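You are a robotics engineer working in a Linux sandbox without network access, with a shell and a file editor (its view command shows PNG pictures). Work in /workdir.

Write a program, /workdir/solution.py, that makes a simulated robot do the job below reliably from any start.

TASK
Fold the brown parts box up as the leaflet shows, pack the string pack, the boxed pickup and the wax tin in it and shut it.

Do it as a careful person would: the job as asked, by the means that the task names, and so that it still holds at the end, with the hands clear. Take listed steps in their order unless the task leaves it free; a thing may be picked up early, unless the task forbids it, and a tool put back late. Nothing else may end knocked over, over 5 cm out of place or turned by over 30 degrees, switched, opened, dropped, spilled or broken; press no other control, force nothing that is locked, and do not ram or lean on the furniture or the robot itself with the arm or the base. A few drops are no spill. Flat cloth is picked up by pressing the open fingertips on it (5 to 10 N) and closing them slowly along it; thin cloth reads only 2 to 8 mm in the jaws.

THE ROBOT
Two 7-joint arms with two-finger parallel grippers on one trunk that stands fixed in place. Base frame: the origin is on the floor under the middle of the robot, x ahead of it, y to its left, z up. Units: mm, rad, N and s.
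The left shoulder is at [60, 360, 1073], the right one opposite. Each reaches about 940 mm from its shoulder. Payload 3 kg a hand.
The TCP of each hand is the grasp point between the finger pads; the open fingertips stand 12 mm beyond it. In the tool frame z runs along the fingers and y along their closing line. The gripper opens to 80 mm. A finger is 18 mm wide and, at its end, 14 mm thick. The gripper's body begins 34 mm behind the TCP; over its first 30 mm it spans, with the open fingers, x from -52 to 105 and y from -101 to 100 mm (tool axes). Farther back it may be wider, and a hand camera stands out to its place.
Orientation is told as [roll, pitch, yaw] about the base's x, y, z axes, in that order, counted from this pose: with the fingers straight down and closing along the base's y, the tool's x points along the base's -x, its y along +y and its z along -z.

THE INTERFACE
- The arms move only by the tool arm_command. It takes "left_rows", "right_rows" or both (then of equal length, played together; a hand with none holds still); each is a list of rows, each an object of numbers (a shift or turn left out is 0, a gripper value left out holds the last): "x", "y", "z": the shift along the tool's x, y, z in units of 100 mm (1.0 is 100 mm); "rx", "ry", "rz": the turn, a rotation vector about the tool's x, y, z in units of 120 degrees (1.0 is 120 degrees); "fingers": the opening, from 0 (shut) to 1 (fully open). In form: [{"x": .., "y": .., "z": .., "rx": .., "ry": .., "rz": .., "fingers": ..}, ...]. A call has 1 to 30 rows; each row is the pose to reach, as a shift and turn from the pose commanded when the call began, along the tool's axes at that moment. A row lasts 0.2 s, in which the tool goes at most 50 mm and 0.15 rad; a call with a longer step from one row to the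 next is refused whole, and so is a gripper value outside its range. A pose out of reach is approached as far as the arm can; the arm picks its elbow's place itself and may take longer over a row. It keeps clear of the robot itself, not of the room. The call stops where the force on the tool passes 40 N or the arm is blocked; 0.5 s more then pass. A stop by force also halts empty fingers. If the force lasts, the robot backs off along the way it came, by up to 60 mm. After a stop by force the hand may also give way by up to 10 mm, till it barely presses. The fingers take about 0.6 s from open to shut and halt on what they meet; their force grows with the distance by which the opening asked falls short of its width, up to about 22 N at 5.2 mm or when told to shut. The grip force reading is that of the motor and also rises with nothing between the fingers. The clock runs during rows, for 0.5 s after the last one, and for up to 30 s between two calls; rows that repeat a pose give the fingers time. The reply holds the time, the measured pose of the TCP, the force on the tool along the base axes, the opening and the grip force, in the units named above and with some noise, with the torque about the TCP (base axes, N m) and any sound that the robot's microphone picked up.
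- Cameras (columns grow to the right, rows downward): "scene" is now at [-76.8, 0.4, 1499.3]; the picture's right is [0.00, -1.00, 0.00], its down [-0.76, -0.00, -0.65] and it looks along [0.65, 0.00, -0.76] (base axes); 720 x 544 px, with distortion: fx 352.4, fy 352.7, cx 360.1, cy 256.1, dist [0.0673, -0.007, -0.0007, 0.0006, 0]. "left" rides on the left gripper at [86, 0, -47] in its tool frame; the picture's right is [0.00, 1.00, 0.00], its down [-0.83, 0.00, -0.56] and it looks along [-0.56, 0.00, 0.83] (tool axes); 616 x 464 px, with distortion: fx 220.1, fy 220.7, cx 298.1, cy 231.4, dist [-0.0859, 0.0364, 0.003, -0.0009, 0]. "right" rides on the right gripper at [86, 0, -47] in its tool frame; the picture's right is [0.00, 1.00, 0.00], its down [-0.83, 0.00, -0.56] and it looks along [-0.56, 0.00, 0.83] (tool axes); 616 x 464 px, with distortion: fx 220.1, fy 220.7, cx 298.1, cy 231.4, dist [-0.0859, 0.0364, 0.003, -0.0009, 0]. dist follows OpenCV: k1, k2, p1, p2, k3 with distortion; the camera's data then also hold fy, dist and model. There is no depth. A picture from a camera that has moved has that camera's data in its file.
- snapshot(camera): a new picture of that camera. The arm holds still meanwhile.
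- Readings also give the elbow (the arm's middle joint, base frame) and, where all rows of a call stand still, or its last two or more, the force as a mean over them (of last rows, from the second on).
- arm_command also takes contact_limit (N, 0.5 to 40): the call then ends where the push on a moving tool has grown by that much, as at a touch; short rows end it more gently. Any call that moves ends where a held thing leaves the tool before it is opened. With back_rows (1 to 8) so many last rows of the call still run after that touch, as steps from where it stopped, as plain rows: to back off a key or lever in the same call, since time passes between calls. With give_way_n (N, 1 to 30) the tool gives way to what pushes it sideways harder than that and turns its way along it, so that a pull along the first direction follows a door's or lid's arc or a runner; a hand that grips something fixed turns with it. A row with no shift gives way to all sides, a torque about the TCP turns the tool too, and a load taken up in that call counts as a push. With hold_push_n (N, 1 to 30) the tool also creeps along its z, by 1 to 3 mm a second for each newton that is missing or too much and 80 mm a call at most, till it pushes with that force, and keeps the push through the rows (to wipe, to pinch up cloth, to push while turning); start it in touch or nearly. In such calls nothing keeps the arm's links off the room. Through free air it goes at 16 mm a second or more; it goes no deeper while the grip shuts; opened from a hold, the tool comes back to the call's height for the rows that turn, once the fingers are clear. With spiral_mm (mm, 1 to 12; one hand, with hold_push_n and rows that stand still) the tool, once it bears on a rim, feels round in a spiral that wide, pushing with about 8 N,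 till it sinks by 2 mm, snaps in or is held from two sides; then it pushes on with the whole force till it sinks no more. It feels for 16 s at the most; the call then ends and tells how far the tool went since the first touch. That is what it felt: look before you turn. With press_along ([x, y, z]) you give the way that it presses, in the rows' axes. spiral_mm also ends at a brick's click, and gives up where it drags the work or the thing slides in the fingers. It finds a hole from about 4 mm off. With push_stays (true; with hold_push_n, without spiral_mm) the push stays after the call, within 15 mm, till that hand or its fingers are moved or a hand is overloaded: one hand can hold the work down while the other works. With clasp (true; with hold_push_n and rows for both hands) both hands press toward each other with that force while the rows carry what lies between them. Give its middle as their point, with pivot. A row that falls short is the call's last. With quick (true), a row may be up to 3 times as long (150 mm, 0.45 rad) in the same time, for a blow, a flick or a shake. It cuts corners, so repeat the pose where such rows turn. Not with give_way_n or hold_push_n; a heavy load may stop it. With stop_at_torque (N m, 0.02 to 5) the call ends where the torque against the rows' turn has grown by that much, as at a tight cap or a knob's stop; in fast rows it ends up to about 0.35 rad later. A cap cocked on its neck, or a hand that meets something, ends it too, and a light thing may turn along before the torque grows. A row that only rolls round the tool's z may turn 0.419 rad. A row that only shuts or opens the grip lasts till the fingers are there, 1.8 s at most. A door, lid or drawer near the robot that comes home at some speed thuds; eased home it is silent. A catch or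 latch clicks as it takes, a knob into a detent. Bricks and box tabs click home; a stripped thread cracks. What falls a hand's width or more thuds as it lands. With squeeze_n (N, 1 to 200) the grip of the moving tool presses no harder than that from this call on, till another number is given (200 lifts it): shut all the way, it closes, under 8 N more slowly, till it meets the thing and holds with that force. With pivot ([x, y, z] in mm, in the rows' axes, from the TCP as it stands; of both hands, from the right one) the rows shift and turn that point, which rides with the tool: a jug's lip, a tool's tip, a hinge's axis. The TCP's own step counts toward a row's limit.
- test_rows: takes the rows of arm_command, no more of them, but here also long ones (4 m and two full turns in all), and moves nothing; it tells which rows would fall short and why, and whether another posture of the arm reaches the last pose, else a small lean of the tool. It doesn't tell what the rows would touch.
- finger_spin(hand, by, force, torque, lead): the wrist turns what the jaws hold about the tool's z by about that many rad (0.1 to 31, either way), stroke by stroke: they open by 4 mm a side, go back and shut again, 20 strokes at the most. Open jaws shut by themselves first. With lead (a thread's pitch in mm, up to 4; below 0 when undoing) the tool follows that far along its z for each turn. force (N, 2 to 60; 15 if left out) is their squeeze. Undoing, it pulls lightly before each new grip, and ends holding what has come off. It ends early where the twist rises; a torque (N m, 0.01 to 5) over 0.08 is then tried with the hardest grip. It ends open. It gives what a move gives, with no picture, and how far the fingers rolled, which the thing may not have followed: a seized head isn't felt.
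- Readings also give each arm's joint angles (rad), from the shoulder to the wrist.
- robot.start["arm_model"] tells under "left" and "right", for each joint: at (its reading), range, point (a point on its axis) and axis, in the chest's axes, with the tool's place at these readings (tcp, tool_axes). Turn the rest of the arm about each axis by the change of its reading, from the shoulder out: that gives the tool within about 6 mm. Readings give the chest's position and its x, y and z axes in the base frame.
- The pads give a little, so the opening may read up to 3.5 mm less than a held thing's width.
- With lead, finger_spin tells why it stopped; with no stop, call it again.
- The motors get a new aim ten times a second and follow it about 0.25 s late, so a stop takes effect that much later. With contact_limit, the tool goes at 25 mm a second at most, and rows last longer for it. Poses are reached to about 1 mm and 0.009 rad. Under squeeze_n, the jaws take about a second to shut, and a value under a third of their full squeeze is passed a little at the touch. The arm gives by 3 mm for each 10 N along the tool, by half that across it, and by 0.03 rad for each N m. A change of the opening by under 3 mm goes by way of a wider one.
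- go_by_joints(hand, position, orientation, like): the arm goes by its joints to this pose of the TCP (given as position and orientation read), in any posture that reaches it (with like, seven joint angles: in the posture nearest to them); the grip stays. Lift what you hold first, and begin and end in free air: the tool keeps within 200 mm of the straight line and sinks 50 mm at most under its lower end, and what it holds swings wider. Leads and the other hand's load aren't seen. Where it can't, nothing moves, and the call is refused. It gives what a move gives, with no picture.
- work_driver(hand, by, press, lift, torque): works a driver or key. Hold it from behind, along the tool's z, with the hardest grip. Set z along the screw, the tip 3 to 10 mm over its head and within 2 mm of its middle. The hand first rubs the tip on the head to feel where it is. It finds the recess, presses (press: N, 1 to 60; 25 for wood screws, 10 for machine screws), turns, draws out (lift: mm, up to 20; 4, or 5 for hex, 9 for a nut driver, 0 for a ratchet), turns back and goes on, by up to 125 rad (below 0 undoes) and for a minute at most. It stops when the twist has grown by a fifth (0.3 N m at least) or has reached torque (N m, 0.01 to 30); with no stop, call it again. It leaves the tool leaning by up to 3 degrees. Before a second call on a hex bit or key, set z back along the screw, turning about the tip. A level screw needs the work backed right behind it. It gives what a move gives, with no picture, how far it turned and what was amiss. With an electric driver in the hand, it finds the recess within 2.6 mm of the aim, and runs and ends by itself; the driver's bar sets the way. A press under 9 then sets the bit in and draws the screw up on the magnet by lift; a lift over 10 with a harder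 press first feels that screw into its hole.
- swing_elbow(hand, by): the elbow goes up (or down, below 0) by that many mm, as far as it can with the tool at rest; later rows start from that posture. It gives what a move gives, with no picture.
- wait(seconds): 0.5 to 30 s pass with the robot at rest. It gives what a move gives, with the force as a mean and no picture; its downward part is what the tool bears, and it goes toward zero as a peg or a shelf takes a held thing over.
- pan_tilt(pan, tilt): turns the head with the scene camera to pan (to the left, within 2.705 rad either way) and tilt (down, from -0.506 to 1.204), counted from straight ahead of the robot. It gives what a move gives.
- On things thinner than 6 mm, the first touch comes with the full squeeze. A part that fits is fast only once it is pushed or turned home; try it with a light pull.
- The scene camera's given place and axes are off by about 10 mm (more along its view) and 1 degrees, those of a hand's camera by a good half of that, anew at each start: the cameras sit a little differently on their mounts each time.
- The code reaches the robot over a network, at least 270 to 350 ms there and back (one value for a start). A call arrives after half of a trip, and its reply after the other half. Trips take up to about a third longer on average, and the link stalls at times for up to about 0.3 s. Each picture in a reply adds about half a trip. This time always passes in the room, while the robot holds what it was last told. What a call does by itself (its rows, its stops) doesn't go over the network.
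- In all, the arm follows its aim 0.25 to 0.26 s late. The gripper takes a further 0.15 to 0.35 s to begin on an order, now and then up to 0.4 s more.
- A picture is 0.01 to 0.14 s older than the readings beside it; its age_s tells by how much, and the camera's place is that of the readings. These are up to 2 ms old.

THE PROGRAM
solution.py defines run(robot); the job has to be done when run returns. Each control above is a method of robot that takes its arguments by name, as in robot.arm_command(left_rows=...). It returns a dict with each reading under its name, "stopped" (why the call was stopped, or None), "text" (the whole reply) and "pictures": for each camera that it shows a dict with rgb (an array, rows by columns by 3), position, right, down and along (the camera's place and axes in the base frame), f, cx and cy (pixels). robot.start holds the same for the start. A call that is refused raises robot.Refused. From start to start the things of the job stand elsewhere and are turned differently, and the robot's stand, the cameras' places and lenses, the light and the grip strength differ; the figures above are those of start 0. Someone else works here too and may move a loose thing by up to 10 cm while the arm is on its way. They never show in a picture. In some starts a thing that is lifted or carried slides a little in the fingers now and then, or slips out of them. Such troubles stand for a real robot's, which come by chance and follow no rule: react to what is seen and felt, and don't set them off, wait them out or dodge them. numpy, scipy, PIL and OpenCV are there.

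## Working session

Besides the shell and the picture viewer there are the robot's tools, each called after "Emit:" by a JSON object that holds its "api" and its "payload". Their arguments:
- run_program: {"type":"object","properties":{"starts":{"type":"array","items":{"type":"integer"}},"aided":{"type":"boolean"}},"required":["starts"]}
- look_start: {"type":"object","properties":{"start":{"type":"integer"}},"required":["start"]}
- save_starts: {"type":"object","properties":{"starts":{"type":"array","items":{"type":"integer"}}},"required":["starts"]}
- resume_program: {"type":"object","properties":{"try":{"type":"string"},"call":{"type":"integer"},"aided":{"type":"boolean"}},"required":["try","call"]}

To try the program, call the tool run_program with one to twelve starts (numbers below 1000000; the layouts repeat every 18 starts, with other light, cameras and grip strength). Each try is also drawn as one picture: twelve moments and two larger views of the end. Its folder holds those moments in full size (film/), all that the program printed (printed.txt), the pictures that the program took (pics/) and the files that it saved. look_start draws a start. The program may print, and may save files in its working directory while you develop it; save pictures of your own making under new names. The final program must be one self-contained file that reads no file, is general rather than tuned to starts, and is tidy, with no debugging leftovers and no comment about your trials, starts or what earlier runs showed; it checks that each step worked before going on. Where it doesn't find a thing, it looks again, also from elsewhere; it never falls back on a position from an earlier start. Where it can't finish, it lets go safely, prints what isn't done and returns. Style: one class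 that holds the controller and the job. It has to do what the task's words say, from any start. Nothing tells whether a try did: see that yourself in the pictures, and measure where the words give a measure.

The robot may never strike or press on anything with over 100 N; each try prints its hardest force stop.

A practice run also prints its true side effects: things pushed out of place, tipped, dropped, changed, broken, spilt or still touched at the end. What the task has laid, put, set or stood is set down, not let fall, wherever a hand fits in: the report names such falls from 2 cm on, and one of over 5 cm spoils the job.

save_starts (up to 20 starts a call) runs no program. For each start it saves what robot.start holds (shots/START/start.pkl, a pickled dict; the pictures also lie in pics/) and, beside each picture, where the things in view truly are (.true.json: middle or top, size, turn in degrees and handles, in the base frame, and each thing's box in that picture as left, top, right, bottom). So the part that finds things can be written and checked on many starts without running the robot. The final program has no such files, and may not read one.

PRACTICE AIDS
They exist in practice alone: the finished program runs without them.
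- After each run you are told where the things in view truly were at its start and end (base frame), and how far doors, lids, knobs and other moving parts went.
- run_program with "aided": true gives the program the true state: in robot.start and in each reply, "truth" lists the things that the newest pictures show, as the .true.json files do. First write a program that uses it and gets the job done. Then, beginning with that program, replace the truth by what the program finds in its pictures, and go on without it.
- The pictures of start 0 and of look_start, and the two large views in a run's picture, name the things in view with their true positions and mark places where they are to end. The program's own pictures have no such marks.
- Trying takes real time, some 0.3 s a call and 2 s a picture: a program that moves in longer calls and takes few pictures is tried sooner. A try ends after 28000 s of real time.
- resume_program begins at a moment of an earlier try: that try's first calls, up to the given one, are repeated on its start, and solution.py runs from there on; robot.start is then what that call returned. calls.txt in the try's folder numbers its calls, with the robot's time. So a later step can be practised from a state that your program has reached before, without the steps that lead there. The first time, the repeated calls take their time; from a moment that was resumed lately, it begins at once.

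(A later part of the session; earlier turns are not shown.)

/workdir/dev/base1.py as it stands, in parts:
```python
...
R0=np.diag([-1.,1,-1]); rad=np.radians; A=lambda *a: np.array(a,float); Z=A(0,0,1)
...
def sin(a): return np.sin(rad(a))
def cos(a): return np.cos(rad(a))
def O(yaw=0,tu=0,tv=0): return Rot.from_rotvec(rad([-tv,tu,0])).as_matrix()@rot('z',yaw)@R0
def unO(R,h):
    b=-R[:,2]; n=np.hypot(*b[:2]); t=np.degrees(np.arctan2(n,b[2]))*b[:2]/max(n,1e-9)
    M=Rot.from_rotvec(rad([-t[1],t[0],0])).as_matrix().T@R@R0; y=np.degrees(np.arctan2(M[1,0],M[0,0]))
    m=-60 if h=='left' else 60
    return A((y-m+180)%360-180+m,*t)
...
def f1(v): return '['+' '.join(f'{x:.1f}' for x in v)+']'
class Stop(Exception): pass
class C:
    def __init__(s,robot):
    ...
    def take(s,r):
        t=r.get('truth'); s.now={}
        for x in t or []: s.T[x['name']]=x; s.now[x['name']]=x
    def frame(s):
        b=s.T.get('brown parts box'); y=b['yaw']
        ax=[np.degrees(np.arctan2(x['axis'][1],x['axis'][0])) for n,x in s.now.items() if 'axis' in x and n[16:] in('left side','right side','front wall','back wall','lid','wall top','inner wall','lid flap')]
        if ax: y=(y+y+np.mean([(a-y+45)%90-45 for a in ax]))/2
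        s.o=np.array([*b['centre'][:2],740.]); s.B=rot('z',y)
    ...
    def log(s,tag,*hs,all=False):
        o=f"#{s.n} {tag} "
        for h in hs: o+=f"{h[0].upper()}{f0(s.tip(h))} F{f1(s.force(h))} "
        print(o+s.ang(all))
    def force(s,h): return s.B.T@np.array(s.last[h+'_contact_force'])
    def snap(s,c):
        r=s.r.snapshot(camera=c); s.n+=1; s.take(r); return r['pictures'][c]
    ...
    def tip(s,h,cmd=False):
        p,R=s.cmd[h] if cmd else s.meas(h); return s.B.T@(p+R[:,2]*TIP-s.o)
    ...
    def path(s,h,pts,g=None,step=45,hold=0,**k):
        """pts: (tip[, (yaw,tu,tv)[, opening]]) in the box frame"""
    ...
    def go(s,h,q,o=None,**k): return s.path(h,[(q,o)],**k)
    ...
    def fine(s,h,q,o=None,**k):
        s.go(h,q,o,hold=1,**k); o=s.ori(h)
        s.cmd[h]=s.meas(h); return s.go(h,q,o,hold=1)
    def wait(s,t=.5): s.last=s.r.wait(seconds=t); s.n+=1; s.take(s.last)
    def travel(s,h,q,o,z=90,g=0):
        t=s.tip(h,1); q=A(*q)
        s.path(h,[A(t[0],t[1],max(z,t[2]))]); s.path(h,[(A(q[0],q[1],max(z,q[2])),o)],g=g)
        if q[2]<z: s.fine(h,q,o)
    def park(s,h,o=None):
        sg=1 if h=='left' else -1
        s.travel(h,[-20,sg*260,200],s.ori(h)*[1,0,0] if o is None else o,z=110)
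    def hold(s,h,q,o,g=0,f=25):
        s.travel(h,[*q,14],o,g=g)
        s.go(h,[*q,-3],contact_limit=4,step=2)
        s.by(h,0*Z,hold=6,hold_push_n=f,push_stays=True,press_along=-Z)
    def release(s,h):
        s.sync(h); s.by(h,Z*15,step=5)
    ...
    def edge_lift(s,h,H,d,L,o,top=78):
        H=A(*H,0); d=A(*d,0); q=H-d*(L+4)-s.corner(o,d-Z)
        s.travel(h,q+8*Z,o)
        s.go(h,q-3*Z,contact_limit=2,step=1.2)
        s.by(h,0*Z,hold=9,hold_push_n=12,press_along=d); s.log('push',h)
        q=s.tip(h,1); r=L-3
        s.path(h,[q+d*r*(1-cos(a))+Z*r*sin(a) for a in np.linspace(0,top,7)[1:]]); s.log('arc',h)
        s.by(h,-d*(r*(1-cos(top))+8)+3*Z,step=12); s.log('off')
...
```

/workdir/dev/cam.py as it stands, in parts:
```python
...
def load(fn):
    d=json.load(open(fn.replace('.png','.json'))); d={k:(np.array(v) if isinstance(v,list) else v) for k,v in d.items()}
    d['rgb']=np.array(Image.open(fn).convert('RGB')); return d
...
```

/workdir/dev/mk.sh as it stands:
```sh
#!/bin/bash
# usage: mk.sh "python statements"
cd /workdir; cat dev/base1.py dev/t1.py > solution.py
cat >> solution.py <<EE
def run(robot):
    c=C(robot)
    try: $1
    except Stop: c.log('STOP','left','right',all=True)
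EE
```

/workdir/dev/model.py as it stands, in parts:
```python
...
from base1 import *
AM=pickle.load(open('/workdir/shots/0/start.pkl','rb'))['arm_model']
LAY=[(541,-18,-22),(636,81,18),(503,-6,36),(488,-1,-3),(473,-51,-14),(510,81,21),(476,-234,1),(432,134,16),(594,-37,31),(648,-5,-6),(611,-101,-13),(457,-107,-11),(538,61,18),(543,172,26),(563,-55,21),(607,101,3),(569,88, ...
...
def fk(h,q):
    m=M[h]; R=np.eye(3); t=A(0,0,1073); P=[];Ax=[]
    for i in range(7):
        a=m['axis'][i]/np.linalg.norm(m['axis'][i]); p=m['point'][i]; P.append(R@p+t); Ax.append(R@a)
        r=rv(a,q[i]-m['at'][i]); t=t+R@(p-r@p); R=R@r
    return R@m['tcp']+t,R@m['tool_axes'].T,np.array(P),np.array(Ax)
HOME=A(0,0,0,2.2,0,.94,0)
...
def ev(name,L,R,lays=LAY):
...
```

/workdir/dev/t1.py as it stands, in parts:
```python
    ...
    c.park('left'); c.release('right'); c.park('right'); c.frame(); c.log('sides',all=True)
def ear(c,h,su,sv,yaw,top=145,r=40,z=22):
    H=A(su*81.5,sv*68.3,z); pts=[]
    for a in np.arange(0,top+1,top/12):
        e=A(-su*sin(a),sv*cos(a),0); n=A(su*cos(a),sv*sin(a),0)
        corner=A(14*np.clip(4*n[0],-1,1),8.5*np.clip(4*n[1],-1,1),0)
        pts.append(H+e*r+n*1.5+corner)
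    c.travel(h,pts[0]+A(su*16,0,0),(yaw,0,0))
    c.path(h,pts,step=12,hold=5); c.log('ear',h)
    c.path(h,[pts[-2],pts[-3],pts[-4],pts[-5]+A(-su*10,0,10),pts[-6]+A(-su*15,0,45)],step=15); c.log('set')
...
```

Emit:
{"api": "run_program", "payload": {"starts": [3], "aided": true}}

```text
start 3: the program ran to its end; ended at 150 s after 65 calls; force stops 1, the hardest at 40 N; side effects: order lid is still touched; order left front ear is still touched; picture: runs/010_start3/film.png
truly, at the start (base frame, mm): brown parts box middle [488.0, -1.0, 741.0], turned -3.0 degrees; string pack middle [741.0, 136.0, 748.0], turned 98.0 degrees; brown parts box inside top [488.0, 1.0, 743.0], turned -3.0 degrees; boxed pickup middle [748.0, 3.0, 750.0], turned 65.0 degrees; wax tin middle [707.0, -123.0, 749.0], turned -172.0 degrees; brown parts box right lid wing middle [592.0, 185.0, 741.0], turned to 0.0 degrees (shut 90.0, open 0.0); brown parts box lid flap middle [500.0, 273.0, 741.0], turned to 0.0 degrees (shut 90.0, open 0.0); brown parts box lid middle [496.0, 186.0, 741.0], turned to -0.0 degrees (shut 90.0, open 0.0); brown parts box right back ear middle [598.0, 90.0, 741.0], turned to 0.0 degrees (shut 90.0, open 0.0); brown parts box inner wall middle [481.0, -152.0, 741.0], turned to 0.0 degrees (shut 90.0, open 0.0); brown parts box wall top middle [482.0, -125.0, 741.0], turned to -0.0 degrees (shut 90.0, open 0.0); brown parts box back wall middle [492.0, 95.0, 741.0], turned to -0.0 degrees (shut 90.0, open 0.0); brown parts box front wall middle [483.0, -97.0, 741.0], turned to -0.0 degrees (shut 90.0, open 0.0); brown parts box right front ear middle [589.0, -103.0, 741.0], turned to -0.0 degrees (shut 90.0, open 0.0); brown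 parts box left lid wing middle [401.0, 194.0, 741.0], turned to 0.0 degrees (shut 90.0, open 0.0); pin block middle [768.0, 465.0, 749.0], turned -90.0 degrees
truly, at the end (base frame, mm): brown parts box middle [515.0, 10.0, 742.0], turned 6.0 degrees; string pack middle [741.0, 136.0, 748.0], turned 98.0 degrees; brown parts box inside top [515.0, 12.0, 743.0], turned 6.0 degrees; boxed pickup middle [748.0, 3.0, 750.0], turned 65.0 degrees; wax tin middle [707.0, -123.0, 749.0], turned -172.0 degrees; brown parts box left front ear middle [446.0, -95.0, 766.0], turned to 6.4 degrees (shut 90.0, open 0.0); brown parts box lid middle [494.0, 197.0, 741.0], turned to 0.0 degrees (shut 90.0, open 0.0); brown parts box back wall middle [504.0, 106.0, 741.0], turned to -0.0 degrees (shut 90.0, open 0.0); brown parts box left lid wing middle [399.0, 189.0, 742.0], turned to 0.3 degrees (shut 90.0, open 0.0); brown parts box left back ear middle [422.0, 96.0, 766.0], turned to -1.1 degrees (shut 90.0, open 0.0); brown parts box right lid wing middle [589.0, 210.0, 742.0], turned to 0.4 degrees (shut 90.0, open 0.0); brown parts box front wall middle [525.0, -85.0, 742.0], turned to 0.0 degrees (shut 90.0, open 0.0); brown parts box wall top middle [528.0, -113.0, 742.0], turned to 1.1 degrees (shut 90.0, open 0.0); brown parts box left side middle [432.0, 1.0, 766.0], turned to 86.7 degrees (shut 90.0, open 0.0); brown parts box right back ear middle [590.0, 115.0, 766.0], turned to -1.0 degrees (shut 90.0, open 0.0); brown parts box lid flap middle [485.0, 282.0, 742.0], turned to 0.2 degrees (shut 90.0, open 0.0)
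truly, parts that move: brown parts box right lid wing turns from 90 (shut) to 0 (open) degrees: 0 at the start, 0 to 0.4 on the way, 0.4 at the end; brown parts box lid flap turns from 90 (shut) to 0 (open) degrees: 0 at the start, 0 to 0.2 on the way, 0.2 at the end; brown parts box lid turns from 90 (shut) to 0 (open) degrees: -0 at the start, -0.2 to 0.1 on the way, 0 at the end; brown parts box right back ear turns from 90 (shut) to 0 (open) degrees: 0 at the start, -4.8 to 1.3 on the way, -1 at the end; brown parts box inner wall turns from 90 (shut) to 0 (open) degrees: 0 at the start, 0 to 0 on the way, -0 at the end; brown parts box wall top turns from 90 (shut) to 0 (open) degrees: -0 at the start, -0 to 1.1 on the way, 1.1 at the end; brown parts box back wall turns from 90 (shut) to 0 (open) degrees: -0 at the start, -0.1 to 0.2 on the way, -0 at the end; brown parts box front wall turns from 90 (shut) to 0 (open) degrees: -0 at the start, -0 to 0.1 on the way, 0 at the end
#17 push R[-138 48 4] F[-10.1 0.3 4.3] box[1 0 1]y-3t0 
#18 arc R[-97 49 51] F[-4.8 -2.1 7.1] box[3 0 1]y-3t0 Ls=77 
#19 off box[3 0 1]y-3t0 Ls=37 
#23 fold R[-65 -30 22] F[-8.3 -2.1 6.6] box[2 -2 1]y-1t0 Ls=140 LFe=-11 LBe=-11 
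#24 set box[3 -2 1]y-1t0 Ls=78 LFe=-1 LBe=-1 
#35 hold R[-43 -20 4] F[-6.1 -2.8 24.1] box[0 0 1]y-1t0 
#42 push L[138 -32 5] F[10.6 -0.9 0.7] box[-1 1 1]y-1t0 
#43 arc L[99 -32 52] F[3.3 1.9 4.7] box[-1 1 1]y0t0 Rs=79 
#44 off box[-1 1 1]y0t0 Rs=38 
#48 fold L[70 27 23] F[5.2 2.1 5.7] box[0 0 1]y0t0 Rs=137 RFe=-5 RBe=-5 
#49 set box[0 0 1]y0t0 Rs=82 RFe=-1 RBe=-1 
#54 sides box[0 0 1]y0t0 LFe=-1 LBe=-1 RBe=-1 F=0 T=-0 I=-0 B=0 Lid=-0 Lw=0 Rw=0 Fl=0 
   !#65 stopped in row 8 (left hand): the force on the tool passed its limit at 40 N (the readings are from after the stop); the commanded pose is now the measured one
#65 STOP L[2 170 3] F[0.7 -0.6 0.5] R[-65 -107 22] F[-0.4 1.0 0.2] box[25 12 2]y6t0 Ls=87 LFe=6 LBe=-1 RBe=-1 F=0 T=1 B=0 Lid=-0 Lw=0 Rw=0 Fl=0
```

```bash
cd /workdir; cat >> dev/t1.py <<'E'
def eartest(c):
    h='right';su=-1;sv=-1;r=40;z=22
    H=A(su*81.5,sv*68.3,z); c.snap('right'); c.log('s',h,all=True)
    for a in np.arange(0,150,12):
        e=A(-su*sin(a),sv*cos(a),0); n=A(su*cos(a),sv*sin(a),0)
        corner=A(14*np.clip(4*n[0],-1,1),8.5*np.clip(4*n[1],-1,1),0)
        c.go(h,H+e*r+n*1.5+corner,hold=3); c.log(f'a{a}',h); c.snap('left'); c.log('  ')
        if np.linalg.norm(c.force(h))>8: break
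    c.snap('right')
E
dev/mk.sh "eartest(c)"
```

```text
(no output)
```

Emit:
{"api": "resume_program", "payload": {"try": "runs/010_start3", "call": 64, "aided": true}}

```text
start 3: the program ran to its end; ended at 158 s after 10 calls; force stops 0; side effects: order lid is still touched; order left front ear is still touched; picture: runs/011_start3/film.png
truly, at the start (base frame, mm): brown parts box middle [488.0, -1.0, 741.0], turned -3.0 degrees; string pack middle [741.0, 136.0, 748.0], turned 98.0 degrees; brown parts box inside top [488.0, 1.0, 743.0], turned -3.0 degrees; boxed pickup middle [748.0, 3.0, 750.0], turned 65.0 degrees; wax tin middle [707.0, -123.0, 749.0], turned -172.0 degrees; brown parts box right lid wing middle [592.0, 185.0, 741.0], turned to 0.0 degrees (shut 90.0, open 0.0); brown parts box lid flap middle [500.0, 273.0, 741.0], turned to 0.0 degrees (shut 90.0, open 0.0); brown parts box lid middle [496.0, 186.0, 741.0], turned to -0.0 degrees (shut 90.0, open 0.0); brown parts box right back ear middle [598.0, 90.0, 741.0], turned to 0.0 degrees (shut 90.0, open 0.0); brown parts box inner wall middle [481.0, -152.0, 741.0], turned to 0.0 degrees (shut 90.0, open 0.0); brown parts box wall top middle [482.0, -125.0, 741.0], turned to -0.0 degrees (shut 90.0, open 0.0); brown parts box back wall middle [492.0, 95.0, 741.0], turned to -0.0 degrees (shut 90.0, open 0.0); brown parts box front wall middle [483.0, -97.0, 741.0], turned to -0.0 degrees (shut 90.0, open 0.0); brown parts box right front ear middle [589.0, -103.0, 741.0], turned to -0.0 degrees (shut 90.0, open 0.0); brown parts box left lid wing middle [401.0, 194.0, 741.0], turned to 0.0 degrees (shut 90.0, open 0.0); pin block middle [768.0, 465.0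, 749.0], turned -90.0 degrees
truly, at the end (base frame, mm): brown parts box middle [492.0, 0.0, 743.0], turned 0.0 degrees; string pack middle [741.0, 136.0, 748.0], turned 98.0 degrees; brown parts box inside top [492.0, 1.0, 745.0], turned 0.0 degrees; boxed pickup middle [748.0, 3.0, 750.0], turned 65.0 degrees; wax tin middle [707.0, -123.0, 749.0], turned -172.0 degrees; brown parts box left front ear middle [429.0, -96.0, 766.0], turned to 19.3 degrees (shut 90.0, open 0.0); brown parts box lid middle [491.0, 187.0, 741.0], turned to 0.0 degrees (shut 90.0, open 0.0); brown parts box back wall middle [492.0, 96.0, 741.0], turned to 1.4 degrees (shut 90.0, open 0.0); brown parts box wall top middle [493.0, -124.0, 742.0], turned to 2.2 degrees (shut 90.0, open 0.0); brown parts box front wall middle [493.0, -97.0, 743.0], turned to -5.4 degrees (shut 90.0, open 0.0); brown parts box inner wall middle [494.0, -152.0, 741.0], turned to 1.8 degrees (shut 90.0, open 0.0); brown parts box left lid wing middle [395.0, 189.0, 742.0], turned to 0.1 degrees (shut 90.0, open 0.0); brown parts box right lid wing middle [586.0, 191.0, 742.0], turned to 0.1 degrees (shut 90.0, open 0.0); brown parts box left back ear middle [417.0, 95.0, 764.0], turned to -0.9 degrees (shut 90.0, open 0.0); brown parts box lid flap middle [490.0, 273.0, 741.0], turned to 0.0 degrees (shut 90.0, open 0.0); brown parts box right back ear middle [577.0, 97.0, 765.0], turned to -1.0 degrees (shut 90.0, open 0.0)
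truly, parts that move: brown parts box right lid wing turns from 90 (shut) to 0 (open) degrees: 0 at the start, 0 to 0.1 on the way, 0.1 at the end; brown parts box lid flap turns from 90 (shut) to 0 (open) degrees: 0 at the start, 0 to 0 on the way, 0 at the end; brown parts box lid turns from 90 (shut) to 0 (open) degrees: -0 at the start, -0.2 to 0.1 on the way, 0 at the end; brown parts box right back ear turns from 90 (shut) to 0 (open) degrees: 0 at the start, -4.8 to 1.3 on the way, -1 at the end; brown parts box inner wall turns from 90 (shut) to 0 (open) degrees: 0 at the start, 0 to 1.8 on the way, 1.8 at the end; brown parts box wall top turns from 90 (shut) to 0 (open) degrees: -0 at the start, -0 to 2.2 on the way, 2.2 at the end; brown parts box back wall turns from 90 (shut) to 0 (open) degrees: -0 at the start, -0.1 to 1.4 on the way, 1.4 at the end; brown parts box front wall turns from 90 (shut) to 0 (open) degrees: -0 at the start, -5.4 to 0.1 on the way, -5.4 at the end
#1 s R[-112 -108 21] F[0.2 -0.7 -0.1] box[0 0 2]y0t0 Ls=78 LFe=-0 LBe=-1 RBe=-1 F=0 T=-0 B=-0 Lid=0 Lw=0 Rw=0 Fl=0 
#2 a0 R[-98 -109 22] F[-0.9 0.2 -0.1] box[0 0 2]y0t0 Ls=90 LFe=7 
#3    box[0 0 2]y0t0 
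#4 a12 R[-88 -116 21] F[0.1 0.0 0.7] box[0 0 2]y0t0 LFe=11 
#5    box[0 0 2]y0t0 
#6 a24 R[-80 -115 22] F[-3.2 -0.7 1.1] box[1 0 2]y0t0 LFe=14 F=-2 
#7    box[1 0 2]y0t0 
#8 a36 R[-73 -113 22] F[-3.4 -9.7 5.1] box[2 1 3]y0t1 LFe=19 F=-5 T=2 I=2 
#9    box[2 1 3]y0t1
```

```bash
cd /workdir; python3 - <<'E'
s=open('dev/t1.py').read()
i=s.index("def ear(")
s=s[:i]+'''def ear(c,h,su,sv,top=145,r=41,z=14):
    H=A(su*81.5,sv*68.3,z); pts=[]
    def P(a,back=0,up=0):
        e=A(-su*sin(a),sv*cos(a),0); n=A(su*cos(a),sv*sin(a),0)
        yaw=-sv*(a if su<0 else 180-a); lean=5*np.clip((90-a)/45,0,1)
        return (H+e*(r-3*a/145)+n*(10+back)+up*Z,(yaw,*(lean*n[:2])))
    c.travel(h,*P(0,20))
    c.path(h,[P(a) for a in np.linspace(0,top,20)],step=12,hold=5); c.log('ear',h)
    c.path(h,[P(a) for a in np.linspace(top,75,5)[1:]]+[P(72,3,55)],step=15); c.log('set')
def ears(c):
    c.hold('left',[0,180],(-90,0,5),g=80,f=15); c.frame()
    for su in(-1,1): ear(c,'right',su,-1)
    c.park('right',(90,0,0)); c.release('left'); c.park('left'); c.snap('right')
    c.hold('right',[0,-160],(90,0,-5),g=80,f=15); c.frame()
    for su in(-1,1): ear(c,'left',su,1)
    c.park('left',(-90,0,0)); c.release('right'); c.park('right'); c.log('ears',all=True)
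    c.travel('left',[0,50,130],(-90,0,0),g=80); c.snap('left'); c.log('ears',all=True)
'''
open('dev/t1.py','w').write(s)
E
dev/mk.sh "ears(c)"
```

```text
(no output)
```

Emit:
{"api": "resume_program", "payload": {"try": "runs/010_start3", "call": 54, "aided": true}}

```text
start 3: the program ran to its end; ended at 235 s after 44 calls; force stops 0; side effects: order inner is still touched; order right back ear is still touched; picture: runs/012_start3/film.png
truly, at the start (base frame, mm): brown parts box middle [488.0, -1.0, 741.0], turned -3.0 degrees; string pack middle [741.0, 136.0, 748.0], turned 98.0 degrees; brown parts box inside top [488.0, 1.0, 743.0], turned -3.0 degrees; boxed pickup middle [748.0, 3.0, 750.0], turned 65.0 degrees; wax tin middle [707.0, -123.0, 749.0], turned -172.0 degrees; brown parts box right lid wing middle [592.0, 185.0, 741.0], turned to 0.0 degrees (shut 90.0, open 0.0); brown parts box lid flap middle [500.0, 273.0, 741.0], turned to 0.0 degrees (shut 90.0, open 0.0); brown parts box lid middle [496.0, 186.0, 741.0], turned to -0.0 degrees (shut 90.0, open 0.0); brown parts box right back ear middle [598.0, 90.0, 741.0], turned to 0.0 degrees (shut 90.0, open 0.0); brown parts box inner wall middle [481.0, -152.0, 741.0], turned to 0.0 degrees (shut 90.0, open 0.0); brown parts box wall top middle [482.0, -125.0, 741.0], turned to -0.0 degrees (shut 90.0, open 0.0); brown parts box back wall middle [492.0, 95.0, 741.0], turned to -0.0 degrees (shut 90.0, open 0.0); brown parts box front wall middle [483.0, -97.0, 741.0], turned to -0.0 degrees (shut 90.0, open 0.0); brown parts box right front ear middle [589.0, -103.0, 741.0], turned to -0.0 degrees (shut 90.0, open 0.0); brown parts box left lid wing middle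 [401.0, 194.0, 741.0], turned to 0.0 degrees (shut 90.0, open 0.0); pin block middle [768.0, 465.0, 749.0], turned -90.0 degrees
truly, at the end (base frame, mm): brown parts box middle [489.0, -1.0, 742.0], turned 0.0 degrees; string pack middle [741.0, 136.0, 748.0], turned 98.0 degrees; brown parts box inside top [489.0, 0.0, 743.0], turned 0.0 degrees; boxed pickup middle [748.0, 3.0, 750.0], turned 65.0 degrees; wax tin middle [707.0, -123.0, 749.0], turned -172.0 degrees; brown parts box inner wall middle [490.0, -153.0, 741.0], turned to 0.1 degrees (shut 90.0, open 0.0); brown parts box right back ear middle [549.0, 81.0, 768.0], turned to 58.5 degrees (shut 90.0, open 0.0); brown parts box wall top middle [490.0, -126.0, 741.0], turned to -0.1 degrees (shut 90.0, open 0.0); brown parts box back wall middle [489.0, 95.0, 742.0], turned to 0.0 degrees (shut 90.0, open 0.0); brown parts box front wall middle [490.0, -98.0, 742.0], turned to -0.0 degrees (shut 90.0, open 0.0); brown parts box right lid wing middle [585.0, 189.0, 742.0], turned to 0.1 degrees (shut 90.0, open 0.0); brown parts box right side middle [573.0, -1.0, 766.0], turned to 85.5 degrees (shut 90.0, open 0.0); brown parts box right front ear middle [544.0, -76.0, 768.0], turned to 77.3 degrees (shut 90.0, open 0.0); brown parts box lid middle [489.0, 186.0, 742.0], turned to -0.0 degrees (shut 90.0, open 0.0); brown parts box left front ear middle [428.0, -77.0, 773.0], turned to 75.5 degrees (shut 90.0, open 0.0); brown parts box left back ear middle [427.0, 73.0, 773.0], turned to 76.8 degrees (shut 90.0, open 0.0)
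truly, parts that move: brown parts box right lid wing turns from 90 (shut) to 0 (open) degrees: 0 at the start, 0 to 0.1 on the way, 0.1 at the end; brown parts box lid flap turns from 90 (shut) to 0 (open) degrees: 0 at the start, 0 to 0.1 on the way, 0.1 at the end; brown parts box lid turns from 90 (shut) to 0 (open) degrees: -0 at the start, -0.2 to -0 on the way, -0 at the end; brown parts box right back ear turns from 90 (shut) to 0 (open) degrees: 0 at the start, -4.8 to 58.6 on the way, 58.5 at the end; brown parts box inner wall turns from 90 (shut) to 0 (open) degrees: 0 at the start, 0 to 0.1 on the way, 0.1 at the end; brown parts box wall top turns from 90 (shut) to 0 (open) degrees: -0 at the start, -0.1 to -0 on the way, -0.1 at the end; brown parts box back wall turns from 90 (shut) to 0 (open) degrees: -0 at the start, -0 to 0.2 on the way, 0 at the end; brown parts box front wall turns from 90 (shut) to 0 (open) degrees: -0 at the start, -0 to 0.1 on the way, -0 at the end
#12 ear R[-51 -45 12] F[0.6 -0.2 -0.7] box[0 0 1]y0t0 Ls=74 LFe=141 
#13 set box[0 0 2]y0t0 LFe=76 
#19 ear R[51 -43 12] F[-0.6 -0.3 0.5] box[0 0 2]y0t0 Rs=79 RFe=144 
#20 set box[0 0 1]y0t0 RFe=77 
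#38 ear L[-54 46 15] F[0.5 1.1 0.2] box[-1 0 2]y0t0 LBe=143 
#39 set box[-1 0 2]y0t0 LBe=77 
   !#44 left hand out of reach, approached as far as the arm can: row 19 (row 19: the arm would meet the other arm; short by 3.0 mm and 0.07 rad)
   !#44 short left [10 39 2] [52 100 16] [-2.1 -0.6 2.7 2.1 0.7 0.5 -2.1]
#44 STOP L[52 100 16] F[0.0 0.3 0.2] R[-3 -161 3] F[-0.6 -0.9 16.5] box[-1 1 2]y0t0 Rs=86 LFe=76 RFe=77 LBe=77 RBe=59 F=-0 T=-0 I=0 B=0 Lid=-0 Rw=0
```

```bash
cd /workdir; python3 - <<'E'
import pickle
AM=pickle.load(open('/workdir/shots/0/start.pkl','rb'))['arm_model']
s=open('dev/base1.py').read()
s=s.replace("class Stop(","AM0="+repr(AM)+"\nclass Stop(")
s=s.replace('''    def travel(s,h,q,o,z=90,g=0):
        t=s.tip(h,1); q=A(*q)
        s.path(h,[A(t[0],t[1],max(z,t[2]))]); s.path(h,[(A(q[0],q[1],max(z,q[2])),o)],g=g)
''','''    def fk(s,h,q):
        m=AM0[h]; R=np.eye(3); t=A(0,0,1073); P=[];Ax=[]
        for a,p,d in zip(np.array(m['axis']),np.array(m['point']),q-np.array(m['at'])):
            P.append(R@p+t); Ax.append(R@a); r=Rot.from_rotvec(a*d).as_matrix(); t=t+R@(p-r@p); R=R@r
        t=R@m['tcp']+t
        return t,R@np.array(m['tool_axes']).T,np.r_[np.cross(Ax,t-np.array(P)).T/300,np.array(Ax).T]
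    def posture(s,h,want=.4):
        q0=np.array(s.last[h+'_joint angles']); q=q0.copy(); p,R,_=s.fk(h,q)
        if abs(q[2]-want)<.25: return
        for w in list(np.linspace(q[2],want,30))+[want]*10:
            q[2]=w
            for _ in range(3):
                t,Rt,J=s.fk(h,q); J[:,2]=0; e=np.r_[(p-t)/300,Rot.from_matrix(R@Rt.T).as_rotvec()]
                q+=J.T@np.linalg.solve(J@J.T+1e-3*np.eye(6),e)
        p,R=s.cmd[h]
        s.last=s.r.go_by_joints(hand=h,position=p.tolist(),orientation=Rot.from_matrix(R@R0).as_euler('xyz').tolist(),like=q.tolist()); s.n+=1; s.take(s.last)
        if abs(s.last[h+'_joint angles']-q).max()>.15 or s.last['stopped']: print('  posture',f1(q0),f1(q),f1(s.last[h+'_joint angles']),s.last['stopped'])
    def travel(s,h,q,o,z=110,g=0):
        t=s.tip(h,1); q=A(*q)
        s.path(h,[A(t[0],t[1],max(z,t[2]))]); s.path(h,[(A(q[0],q[1],max(z,q[2])),o)],g=g)
        s.posture(h)
''')
open('dev/base1.py','w').write(s)
E
cat >> dev/t1.py <<'E'
def front1(c):
    c.hold('left',[0,40],(-90,0,0),g=80); c.log('hold','left')
E
cat > /tmp/m.py <<'E'
import sys; sys.path.insert(0,'/workdir/dev')
import model
from model import *
model.HOME[2]=.4
ev('top45',([0,40,6],(0,0,12)),([0,-170,8],(-90,0,-45)))
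ev('top45b',([0,40,6],(0,0,12)),([0,-90,30],(-90,0,-45)))
ev('top30',([0,40,6],(0,0,12)),([0,-90,30],(-90,0,-30)))
ev('roll',([0,60,6],(0,0,18)),([0,-55,30],(0,0,-10)))
ev('roll',([0,150,3],(-90,0,5)),([0,-55,30],(0,0,0)))
ev('side',([0,40,6],(0,0,12)),([-70,-120,8],(180,-45,0)))
E
python3 /tmp/m.py; dev/mk.sh "ears(c)"
```

```text
top45 92 92 92 92 92 92 92 92 92 92 92 92 92 92 92 92 92 92
top45b 19 19 19 19 19 19 19 19 19 19 19 19 19 19 19 19 19 19
top30 -9 -9 -9 -9 -9 -9 -9 -9 -9 -9 -9 -9 -9 -9 -9 -9 -9 -9
roll -38 -38 -38 -38 -38 -38 -38 -38 -38 -38 -38 -38 -38 -38 -38 -38 -38 -38
roll 59 59 59 59 59 59 59 59 59 59 59 59 59 59 59 59 59 59
side 57 57 57r5 57 57 57 52R! 57 57R! 57 57 57 57 57 57r5 57 57 57
```

Emit:
{"api": "resume_program", "payload": {"try": "runs/010_start3", "call": 54, "aided": true}}

```text
start 3: the program ran to its end; ended at 274 s after 63 calls; force stops 0; side effects: none; picture: runs/013_start3/film.png
truly, at the start (base frame, mm): brown parts box middle [488.0, -1.0, 741.0], turned -3.0 degrees; string pack middle [741.0, 136.0, 748.0], turned 98.0 degrees; brown parts box inside top [488.0, 1.0, 743.0], turned -3.0 degrees; boxed pickup middle [748.0, 3.0, 750.0], turned 65.0 degrees; wax tin middle [707.0, -123.0, 749.0], turned -172.0 degrees; brown parts box right lid wing middle [592.0, 185.0, 741.0], turned to 0.0 degrees (shut 90.0, open 0.0); brown parts box lid flap middle [500.0, 273.0, 741.0], turned to 0.0 degrees (shut 90.0, open 0.0); brown parts box lid middle [496.0, 186.0, 741.0], turned to -0.0 degrees (shut 90.0, open 0.0); brown parts box right back ear middle [598.0, 90.0, 741.0], turned to 0.0 degrees (shut 90.0, open 0.0); brown parts box inner wall middle [481.0, -152.0, 741.0], turned to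 0.0 degrees (shut 90.0, open 0.0); brown parts box wall top middle [482.0, -125.0, 741.0], turned to -0.0 degrees (shut 90.0, open 0.0); brown parts box back wall middle [492.0, 95.0, 741.0], turned to -0.0 degrees (shut 90.0, open 0.0); brown parts box front wall middle [483.0, -97.0, 741.0], turned to -0.0 degrees (shut 90.0, open 0.0); brown parts box right front ear middle [589.0, -103.0, 741.0], turned to -0.0 degrees (shut 90.0, open 0.0); brown parts box left lid wing middle [401.0, 194.0, 741.0], turned to 0.0 degrees (shut 90.0, open 0.0); pin block middle [768.0, 465.0, 749.0], turned -90.0 degrees
truly, at the end (base frame, mm): brown parts box middle [490.0, -1.0, 741.0], turned 0.0 degrees; string pack middle [741.0, 136.0, 748.0], turned 98.0 degrees; brown parts box inside top [490.0, 1.0, 743.0], turned 0.0 degrees; boxed pickup middle [748.0, 3.0, 750.0], turned 65.0 degrees; wax tin middle [707.0, -123.0, 749.0], turned -172.0 degrees; brown parts box right back ear middle [551.0, 73.0, 771.0], turned to 77.1 degrees (shut 90.0, open 0.0); brown parts box left back ear middle [428.0, 74.0, 772.0], turned to 76.1 degrees (shut 90.0, open 0.0); brown parts box back wall middle [490.0, 95.0, 741.0], turned to 0.0 degrees (shut 90.0, open 0.0); brown parts box right side middle [577.0, -1.0, 766.0], turned to 77.6 degrees (shut 90.0, open 0.0); brown parts box left side middle [402.0, -1.0, 765.0], turned to 74.4 degrees (shut 90.0, open 0.0); brown parts box right front ear middle [549.0, -76.0, 772.0], turned to 77.2 degrees (shut 90.0, open 0.0); brown parts box left front ear middle [429.0, -77.0, 773.0], turned to 75.4 degrees (shut 90.0, open 0.0); brown parts box lid middle [490.0, 186.0, 742.0], turned to 0.0 degrees (shut 90.0, open 0.0); brown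 parts box front wall middle [490.0, -97.0, 742.0], turned to 0.0 degrees (shut 90.0, open 0.0); brown parts box left lid wing middle [395.0, 189.0, 742.0], turned to 0.1 degrees (shut 90.0, open 0.0); brown parts box right lid wing middle [586.0, 189.0, 742.0], turned to 0.1 degrees (shut 90.0, open 0.0)
truly, parts that move: brown parts box right lid wing turns from 90 (shut) to 0 (open) degrees: 0 at the start, 0 to 0.1 on the way, 0.1 at the end; brown parts box lid flap turns from 90 (shut) to 0 (open) degrees: 0 at the start, 0 to 0.1 on the way, 0.1 at the end; brown parts box lid turns from 90 (shut) to 0 (open) degrees: -0 at the start, -0 to -0 on the way, 0 at the end; brown parts box right back ear turns from 90 (shut) to 0 (open) degrees: 0 at the start, -1.1 to 143.4 on the way, 77.1 at the end; brown parts box inner wall turns from 90 (shut) to 0 (open) degrees: 0 at the start, 0 to 0.1 on the way, 0.1 at the end; brown parts box wall top turns from 90 (shut) to 0 (open) degrees: -0 at the start, -0.1 to -0 on the way, -0.1 at the end; brown parts box back wall turns from 90 (shut) to 0 (open) degrees: -0 at the start, -0 to -0 on the way, 0 at the end; brown parts box front wall turns from 90 (shut) to 0 (open) degrees: -0 at the start, -0 to 0.1 on the way, 0 at the end
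  posture [-1.6 -0.3 2.0 2.5 0.8 0.6 -1.7] [-2.4 -3.0 0.4 2.5 3.2 2.6 -1.2] [-1.3 -1.4 1.6 2.4 1.6 1.5 -2.1] None
  posture [-0.2 -0.0 0.8 2.8 -0.2 0.3 0.8] [0.3 -0.0 0.4 2.8 -0.2 0.3 0.8] [-0.2 0.0 0.8 2.8 -0.2 0.3 0.8] None
#14 ear R[-52 -46 14] F[0.2 -0.3 -0.3] box[0 0 1]y0t0 Ls=74 LFe=141 
#15 set box[0 0 2]y0t0 LFe=76 
#22 ear R[50 -40 14] F[-1.0 1.4 -0.2] box[0 0 1]y0t0 Rs=79 RFe=143 
#23 set box[0 0 2]y0t0 RFe=77 
  posture [-1.2 -1.3 1.4 2.5 1.3 1.5 -2.2] [-2.4 -2.8 0.4 2.6 2.6 2.9 -1.7] [-1.3 -1.4 1.4 2.5 1.3 1.6 -2.2] None
  posture [-0.7 -1.4 1.6 2.6 1.6 1.3 -0.2] [-2.0 -3.2 0.4 2.8 3.1 2.6 0.7] [-0.7 -1.4 1.6 2.6 1.6 1.3 -0.2] None
#44 ear L[-51 44 15] F[-0.4 0.2 0.2] box[0 0 2]y0t0 LBe=142 
#45 set box[0 0 2]y0t0 LBe=76 
  posture [-1.6 -1.2 1.8 1.9 1.3 1.4 -3.4] [-2.3 -2.6 0.4 2.0 2.9 2.5 -2.9] [-1.6 -1.5 1.6 1.9 1.5 1.6 -3.4] None
#52 ear L[53 44 15] F[0.7 0.5 0.0] box[0 0 2]y0t0 RBe=143 
#53 set box[0 0 2]y0t0 RBe=77 
  posture [-1.2 -1.3 1.4 2.5 1.2 1.5 -2.2] [-2.4 -2.8 0.4 2.6 2.5 2.9 -1.8] [-1.3 -1.4 1.4 2.5 1.3 1.6 -2.2] None
#59 ears box[0 0 1]y0t0 LFe=75 LBe=76 RBe=77 F=0 T=-0 I=0 B=0 Lid=0 Lw=0 Rw=0 Fl=0 
  posture [-1.2 -1.4 1.6 2.2 1.5 1.5 -1.8] [-2.1 -2.8 0.4 2.3 2.9 2.6 -1.1] [-1.2 -1.4 1.6 2.2 1.4 1.4 -1.8] None
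#63 ears box[0 0 1]y0t0 Ls=74 Rs=78 LFe=75 RFe=77 LBe=76 RBe=77 F=0 B=0 Lid=0 Lw=0 Rw=0
```

```bash
cd /workdir; python3 - <<'E'
s=open('dev/base1.py').read()
a=s.index("    def posture"); b=s.index("        p,R=s.cmd[h]\n        s.last=s.r.go_by")
s=s[:a]+'''    def solve(s,h,p,R,want=.4):
        q=A(0,.3,want,2.1,0,.8,0); p0,Ra,_=s.fk(h,q); o0=unO(Ra,h); o=unO(R,h)
        for w in list(np.linspace(0,1,12))+[1]*8:
            for _ in range(2):
                t,Rt,J=s.fk(h,q); J[:,2]=0; e=np.r_[(p0+(p-p0)*w-t)/300,Rot.from_matrix(O(*(o0+(o-o0)*w))@Rt.T).as_rotvec()]
                q+=J.T@np.linalg.solve(J@J.T+1e-3*np.eye(6),e)
        return q
    def posture(s,h,want=.4):
        q0=np.array(s.last[h+'_joint angles']); q=s.solve(h,*s.cmd[h],want)
        if abs(q-q0).max()<.5: return
'''+s[b:]
open('dev/base1.py','w').write(s)
s=open('dev/t1.py').read()
i=s.index("def front1(")
s=s[:i]+'''def front1(c):
    h='right'
    c.hold('left',[0,30],(-90,0,0)); c.log('hold','left'); c.frame()
    c.travel(h,[0,-190,110],(90,0,0)); c.snap('right')
    c.edge_lift(h,[0,-124],[0,1],50,(90,0,0)); c.frame()
    c.fine(h,[0,-186,3])
    for v,z in((-167,3),(-150,18),(-130,30),(-112,36),(-100,36),(-88,35),(-73,33)):
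        c.go(h,[0,v-8.5,z],step=6); c.log('up',h)
    c.wait(2); c.path(h,[A(0,-115,33),A(0,-140,60)],step=10); c.log('set',all=True)
'''
open('dev/t1.py','w').write(s)
E
dev/mk.sh "front1(c)"; tail -2 runs/013_start3/calls.txt
```

```text
116 273.1 s go_by_joints
117 273.5 s snapshot
```

Emit:
{"api": "resume_program", "payload": {"try": "runs/013_start3", "call": 117, "aided": true}}

```text
start 3: the program ran to its end; ended at 326 s after 29 calls; force stops 0; side effects: order is still touched; picture: runs/014_start3/film.png
truly, at the start (base frame, mm): brown parts box middle [488.0, -1.0, 741.0], turned -3.0 degrees; string pack middle [741.0, 136.0, 748.0], turned 98.0 degrees; brown parts box inside top [488.0, 1.0, 743.0], turned -3.0 degrees; boxed pickup middle [748.0, 3.0, 750.0], turned 65.0 degrees; wax tin middle [707.0, -123.0, 749.0], turned -172.0 degrees; brown parts box right lid wing middle [592.0, 185.0, 741.0], turned to 0.0 degrees (shut 90.0, open 0.0); brown parts box lid flap middle [500.0, 273.0, 741.0], turned to 0.0 degrees (shut 90.0, open 0.0); brown parts box lid middle [496.0, 186.0, 741.0], turned to -0.0 degrees (shut 90.0, open 0.0); brown parts box right back ear middle [598.0, 90.0, 741.0], turned to 0.0 degrees (shut 90.0, open 0.0); brown parts box inner wall middle [481.0, -152.0, 741.0], turned to 0.0 degrees (shut 90.0, open 0.0); brown parts box wall top middle [482.0, -125.0, 741.0], turned to -0.0 degrees (shut 90.0, open 0.0); brown parts box back wall middle [492.0, 95.0, 741.0], turned to -0.0 degrees (shut 90.0, open 0.0); brown parts box front wall middle [483.0, -97.0, 741.0], turned to -0.0 degrees (shut 90.0, open 0.0); brown parts box right front ear middle [589.0, -103.0, 741.0], turned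 to -0.0 degrees (shut 90.0, open 0.0); brown parts box left lid wing middle [401.0, 194.0, 741.0], turned to 0.0 degrees (shut 90.0, open 0.0); pin block middle [768.0, 465.0, 749.0], turned -90.0 degrees
truly, at the end (base frame, mm): brown parts box middle [492.0, -2.0, 741.0], turned 0.0 degrees; string pack middle [741.0, 136.0, 748.0], turned 98.0 degrees; brown parts box inside top [492.0, 0.0, 743.0], turned 0.0 degrees; boxed pickup middle [748.0, 3.0, 750.0], turned 65.0 degrees; wax tin middle [707.0, -123.0, 749.0], turned -172.0 degrees; brown parts box inner wall middle [491.0, -134.0, 767.0], turned to 76.0 degrees (shut 90.0, open 0.0); brown parts box back wall middle [492.0, 95.0, 741.0], turned to 0.1 degrees (shut 90.0, open 0.0); brown parts box wall top middle [491.0, -126.0, 743.0], turned to 0.8 degrees (shut 90.0, open 0.0); brown parts box right back ear middle [552.0, 73.0, 771.0], turned to 77.1 degrees (shut 90.0, open 0.0); brown parts box left back ear middle [429.0, 73.0, 772.0], turned to 76.0 degrees (shut 90.0, open 0.0); brown parts box front wall middle [491.0, -98.0, 742.0], turned to 2.0 degrees (shut 90.0, open 0.0); brown parts box right side middle [578.0, -2.0, 766.0], turned to 77.3 degrees (shut 90.0, open 0.0); brown parts box left side middle [403.0, -1.0, 765.0], turned to 74.4 degrees (shut 90.0, open 0.0); brown parts box left front ear middle [431.0, -77.0, 773.0], turned to 75.6 degrees (shut 90.0, open 0.0); brown parts box right front ear middle [550.0, -76.0, 772.0], turned to 77.3 degrees (shut 90.0, open 0.0); brown parts box lid middle [492.0, 186.0, 742.0], turned to -0.1 degrees (shut 90.0, open 0.0)
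truly, parts that move: brown parts box right lid wing turns from 90 (shut) to 0 (open) degrees: 0 at the start, 0 to 0.1 on the way, 0.1 at the end; brown parts box lid flap turns from 90 (shut) to 0 (open) degrees: 0 at the start, 0 to 0.1 on the way, 0.1 at the end; brown parts box lid turns from 90 (shut) to 0 (open) degrees: -0 at the start, -0.1 to -0 on the way, -0.1 at the end; brown parts box right back ear turns from 90 (shut) to 0 (open) degrees: 0 at the start, -1.1 to 143.4 on the way, 77.1 at the end; brown parts box inner wall turns from 90 (shut) to 0 (open) degrees: 0 at the start, 0 to 132.6 on the way, 76 at the end; brown parts box wall top turns from 90 (shut) to 0 (open) degrees: -0 at the start, -0.1 to 14.5 on the way, 0.8 at the end; brown parts box back wall turns from 90 (shut) to 0 (open) degrees: -0 at the start, -0 to 0.2 on the way, 0.1 at the end; brown parts box front wall turns from 90 (shut) to 0 (open) degrees: -0 at the start, -0.1 to 16.9 on the way, 2 at the end
#7 hold L[1 32 3] F[-5.5 6.2 26.1] box[0 0 1]y0t0 Ls=74 Rs=77 LFe=75 RFe=77 LBe=76 RBe=77 
#16 push R[1 -184 0] F[-0.4 -11.7 1.1] box[1 -1 1]y0t0 
#17 arc R[2 -142 49] F[-1.9 -3.1 6.0] box[1 0 1]y0t0 T=12 I=73 
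#18 off box[1 0 1]y0t0 T=2 I=34 
#21 up R[0 -178 3] F[0.1 -0.2 0.5] box[0 0 1]y0t0 
#22 up R[1 -160 20] F[1.0 -2.8 0.6] box[0 0 1]y0t0 T=7 I=55 
#23 up R[1 -140 31] F[0.2 -1.5 2.5] box[0 0 1]y0t0 F=6 T=12 I=71 
#24 up R[1 -124 37] F[0.7 -4.7 0.9] box[0 0 1]y0t0 F=17 T=14 I=91 
#25 up R[-0 -110 36] F[0.3 -3.5 1.9] box[0 0 1]y0t0 F=14 T=12 I=118 
#26 up R[-0 -99 36] F[-0.7 -2.3 0.7] box[0 0 1]y0t0 LFe=78 F=11 I=128 
#27 up R[-1 -84 34] F[1.0 -0.2 0.9] box[0 0 1]y0t0 LFe=76 F=6 T=10 I=133 
#29 set box[1 -1 1]y0t0 Ls=74 Rs=77 LFe=76 RFe=77 LBe=76 RBe=77 F=2 T=1 I=76 B=0 Lid=-0
```

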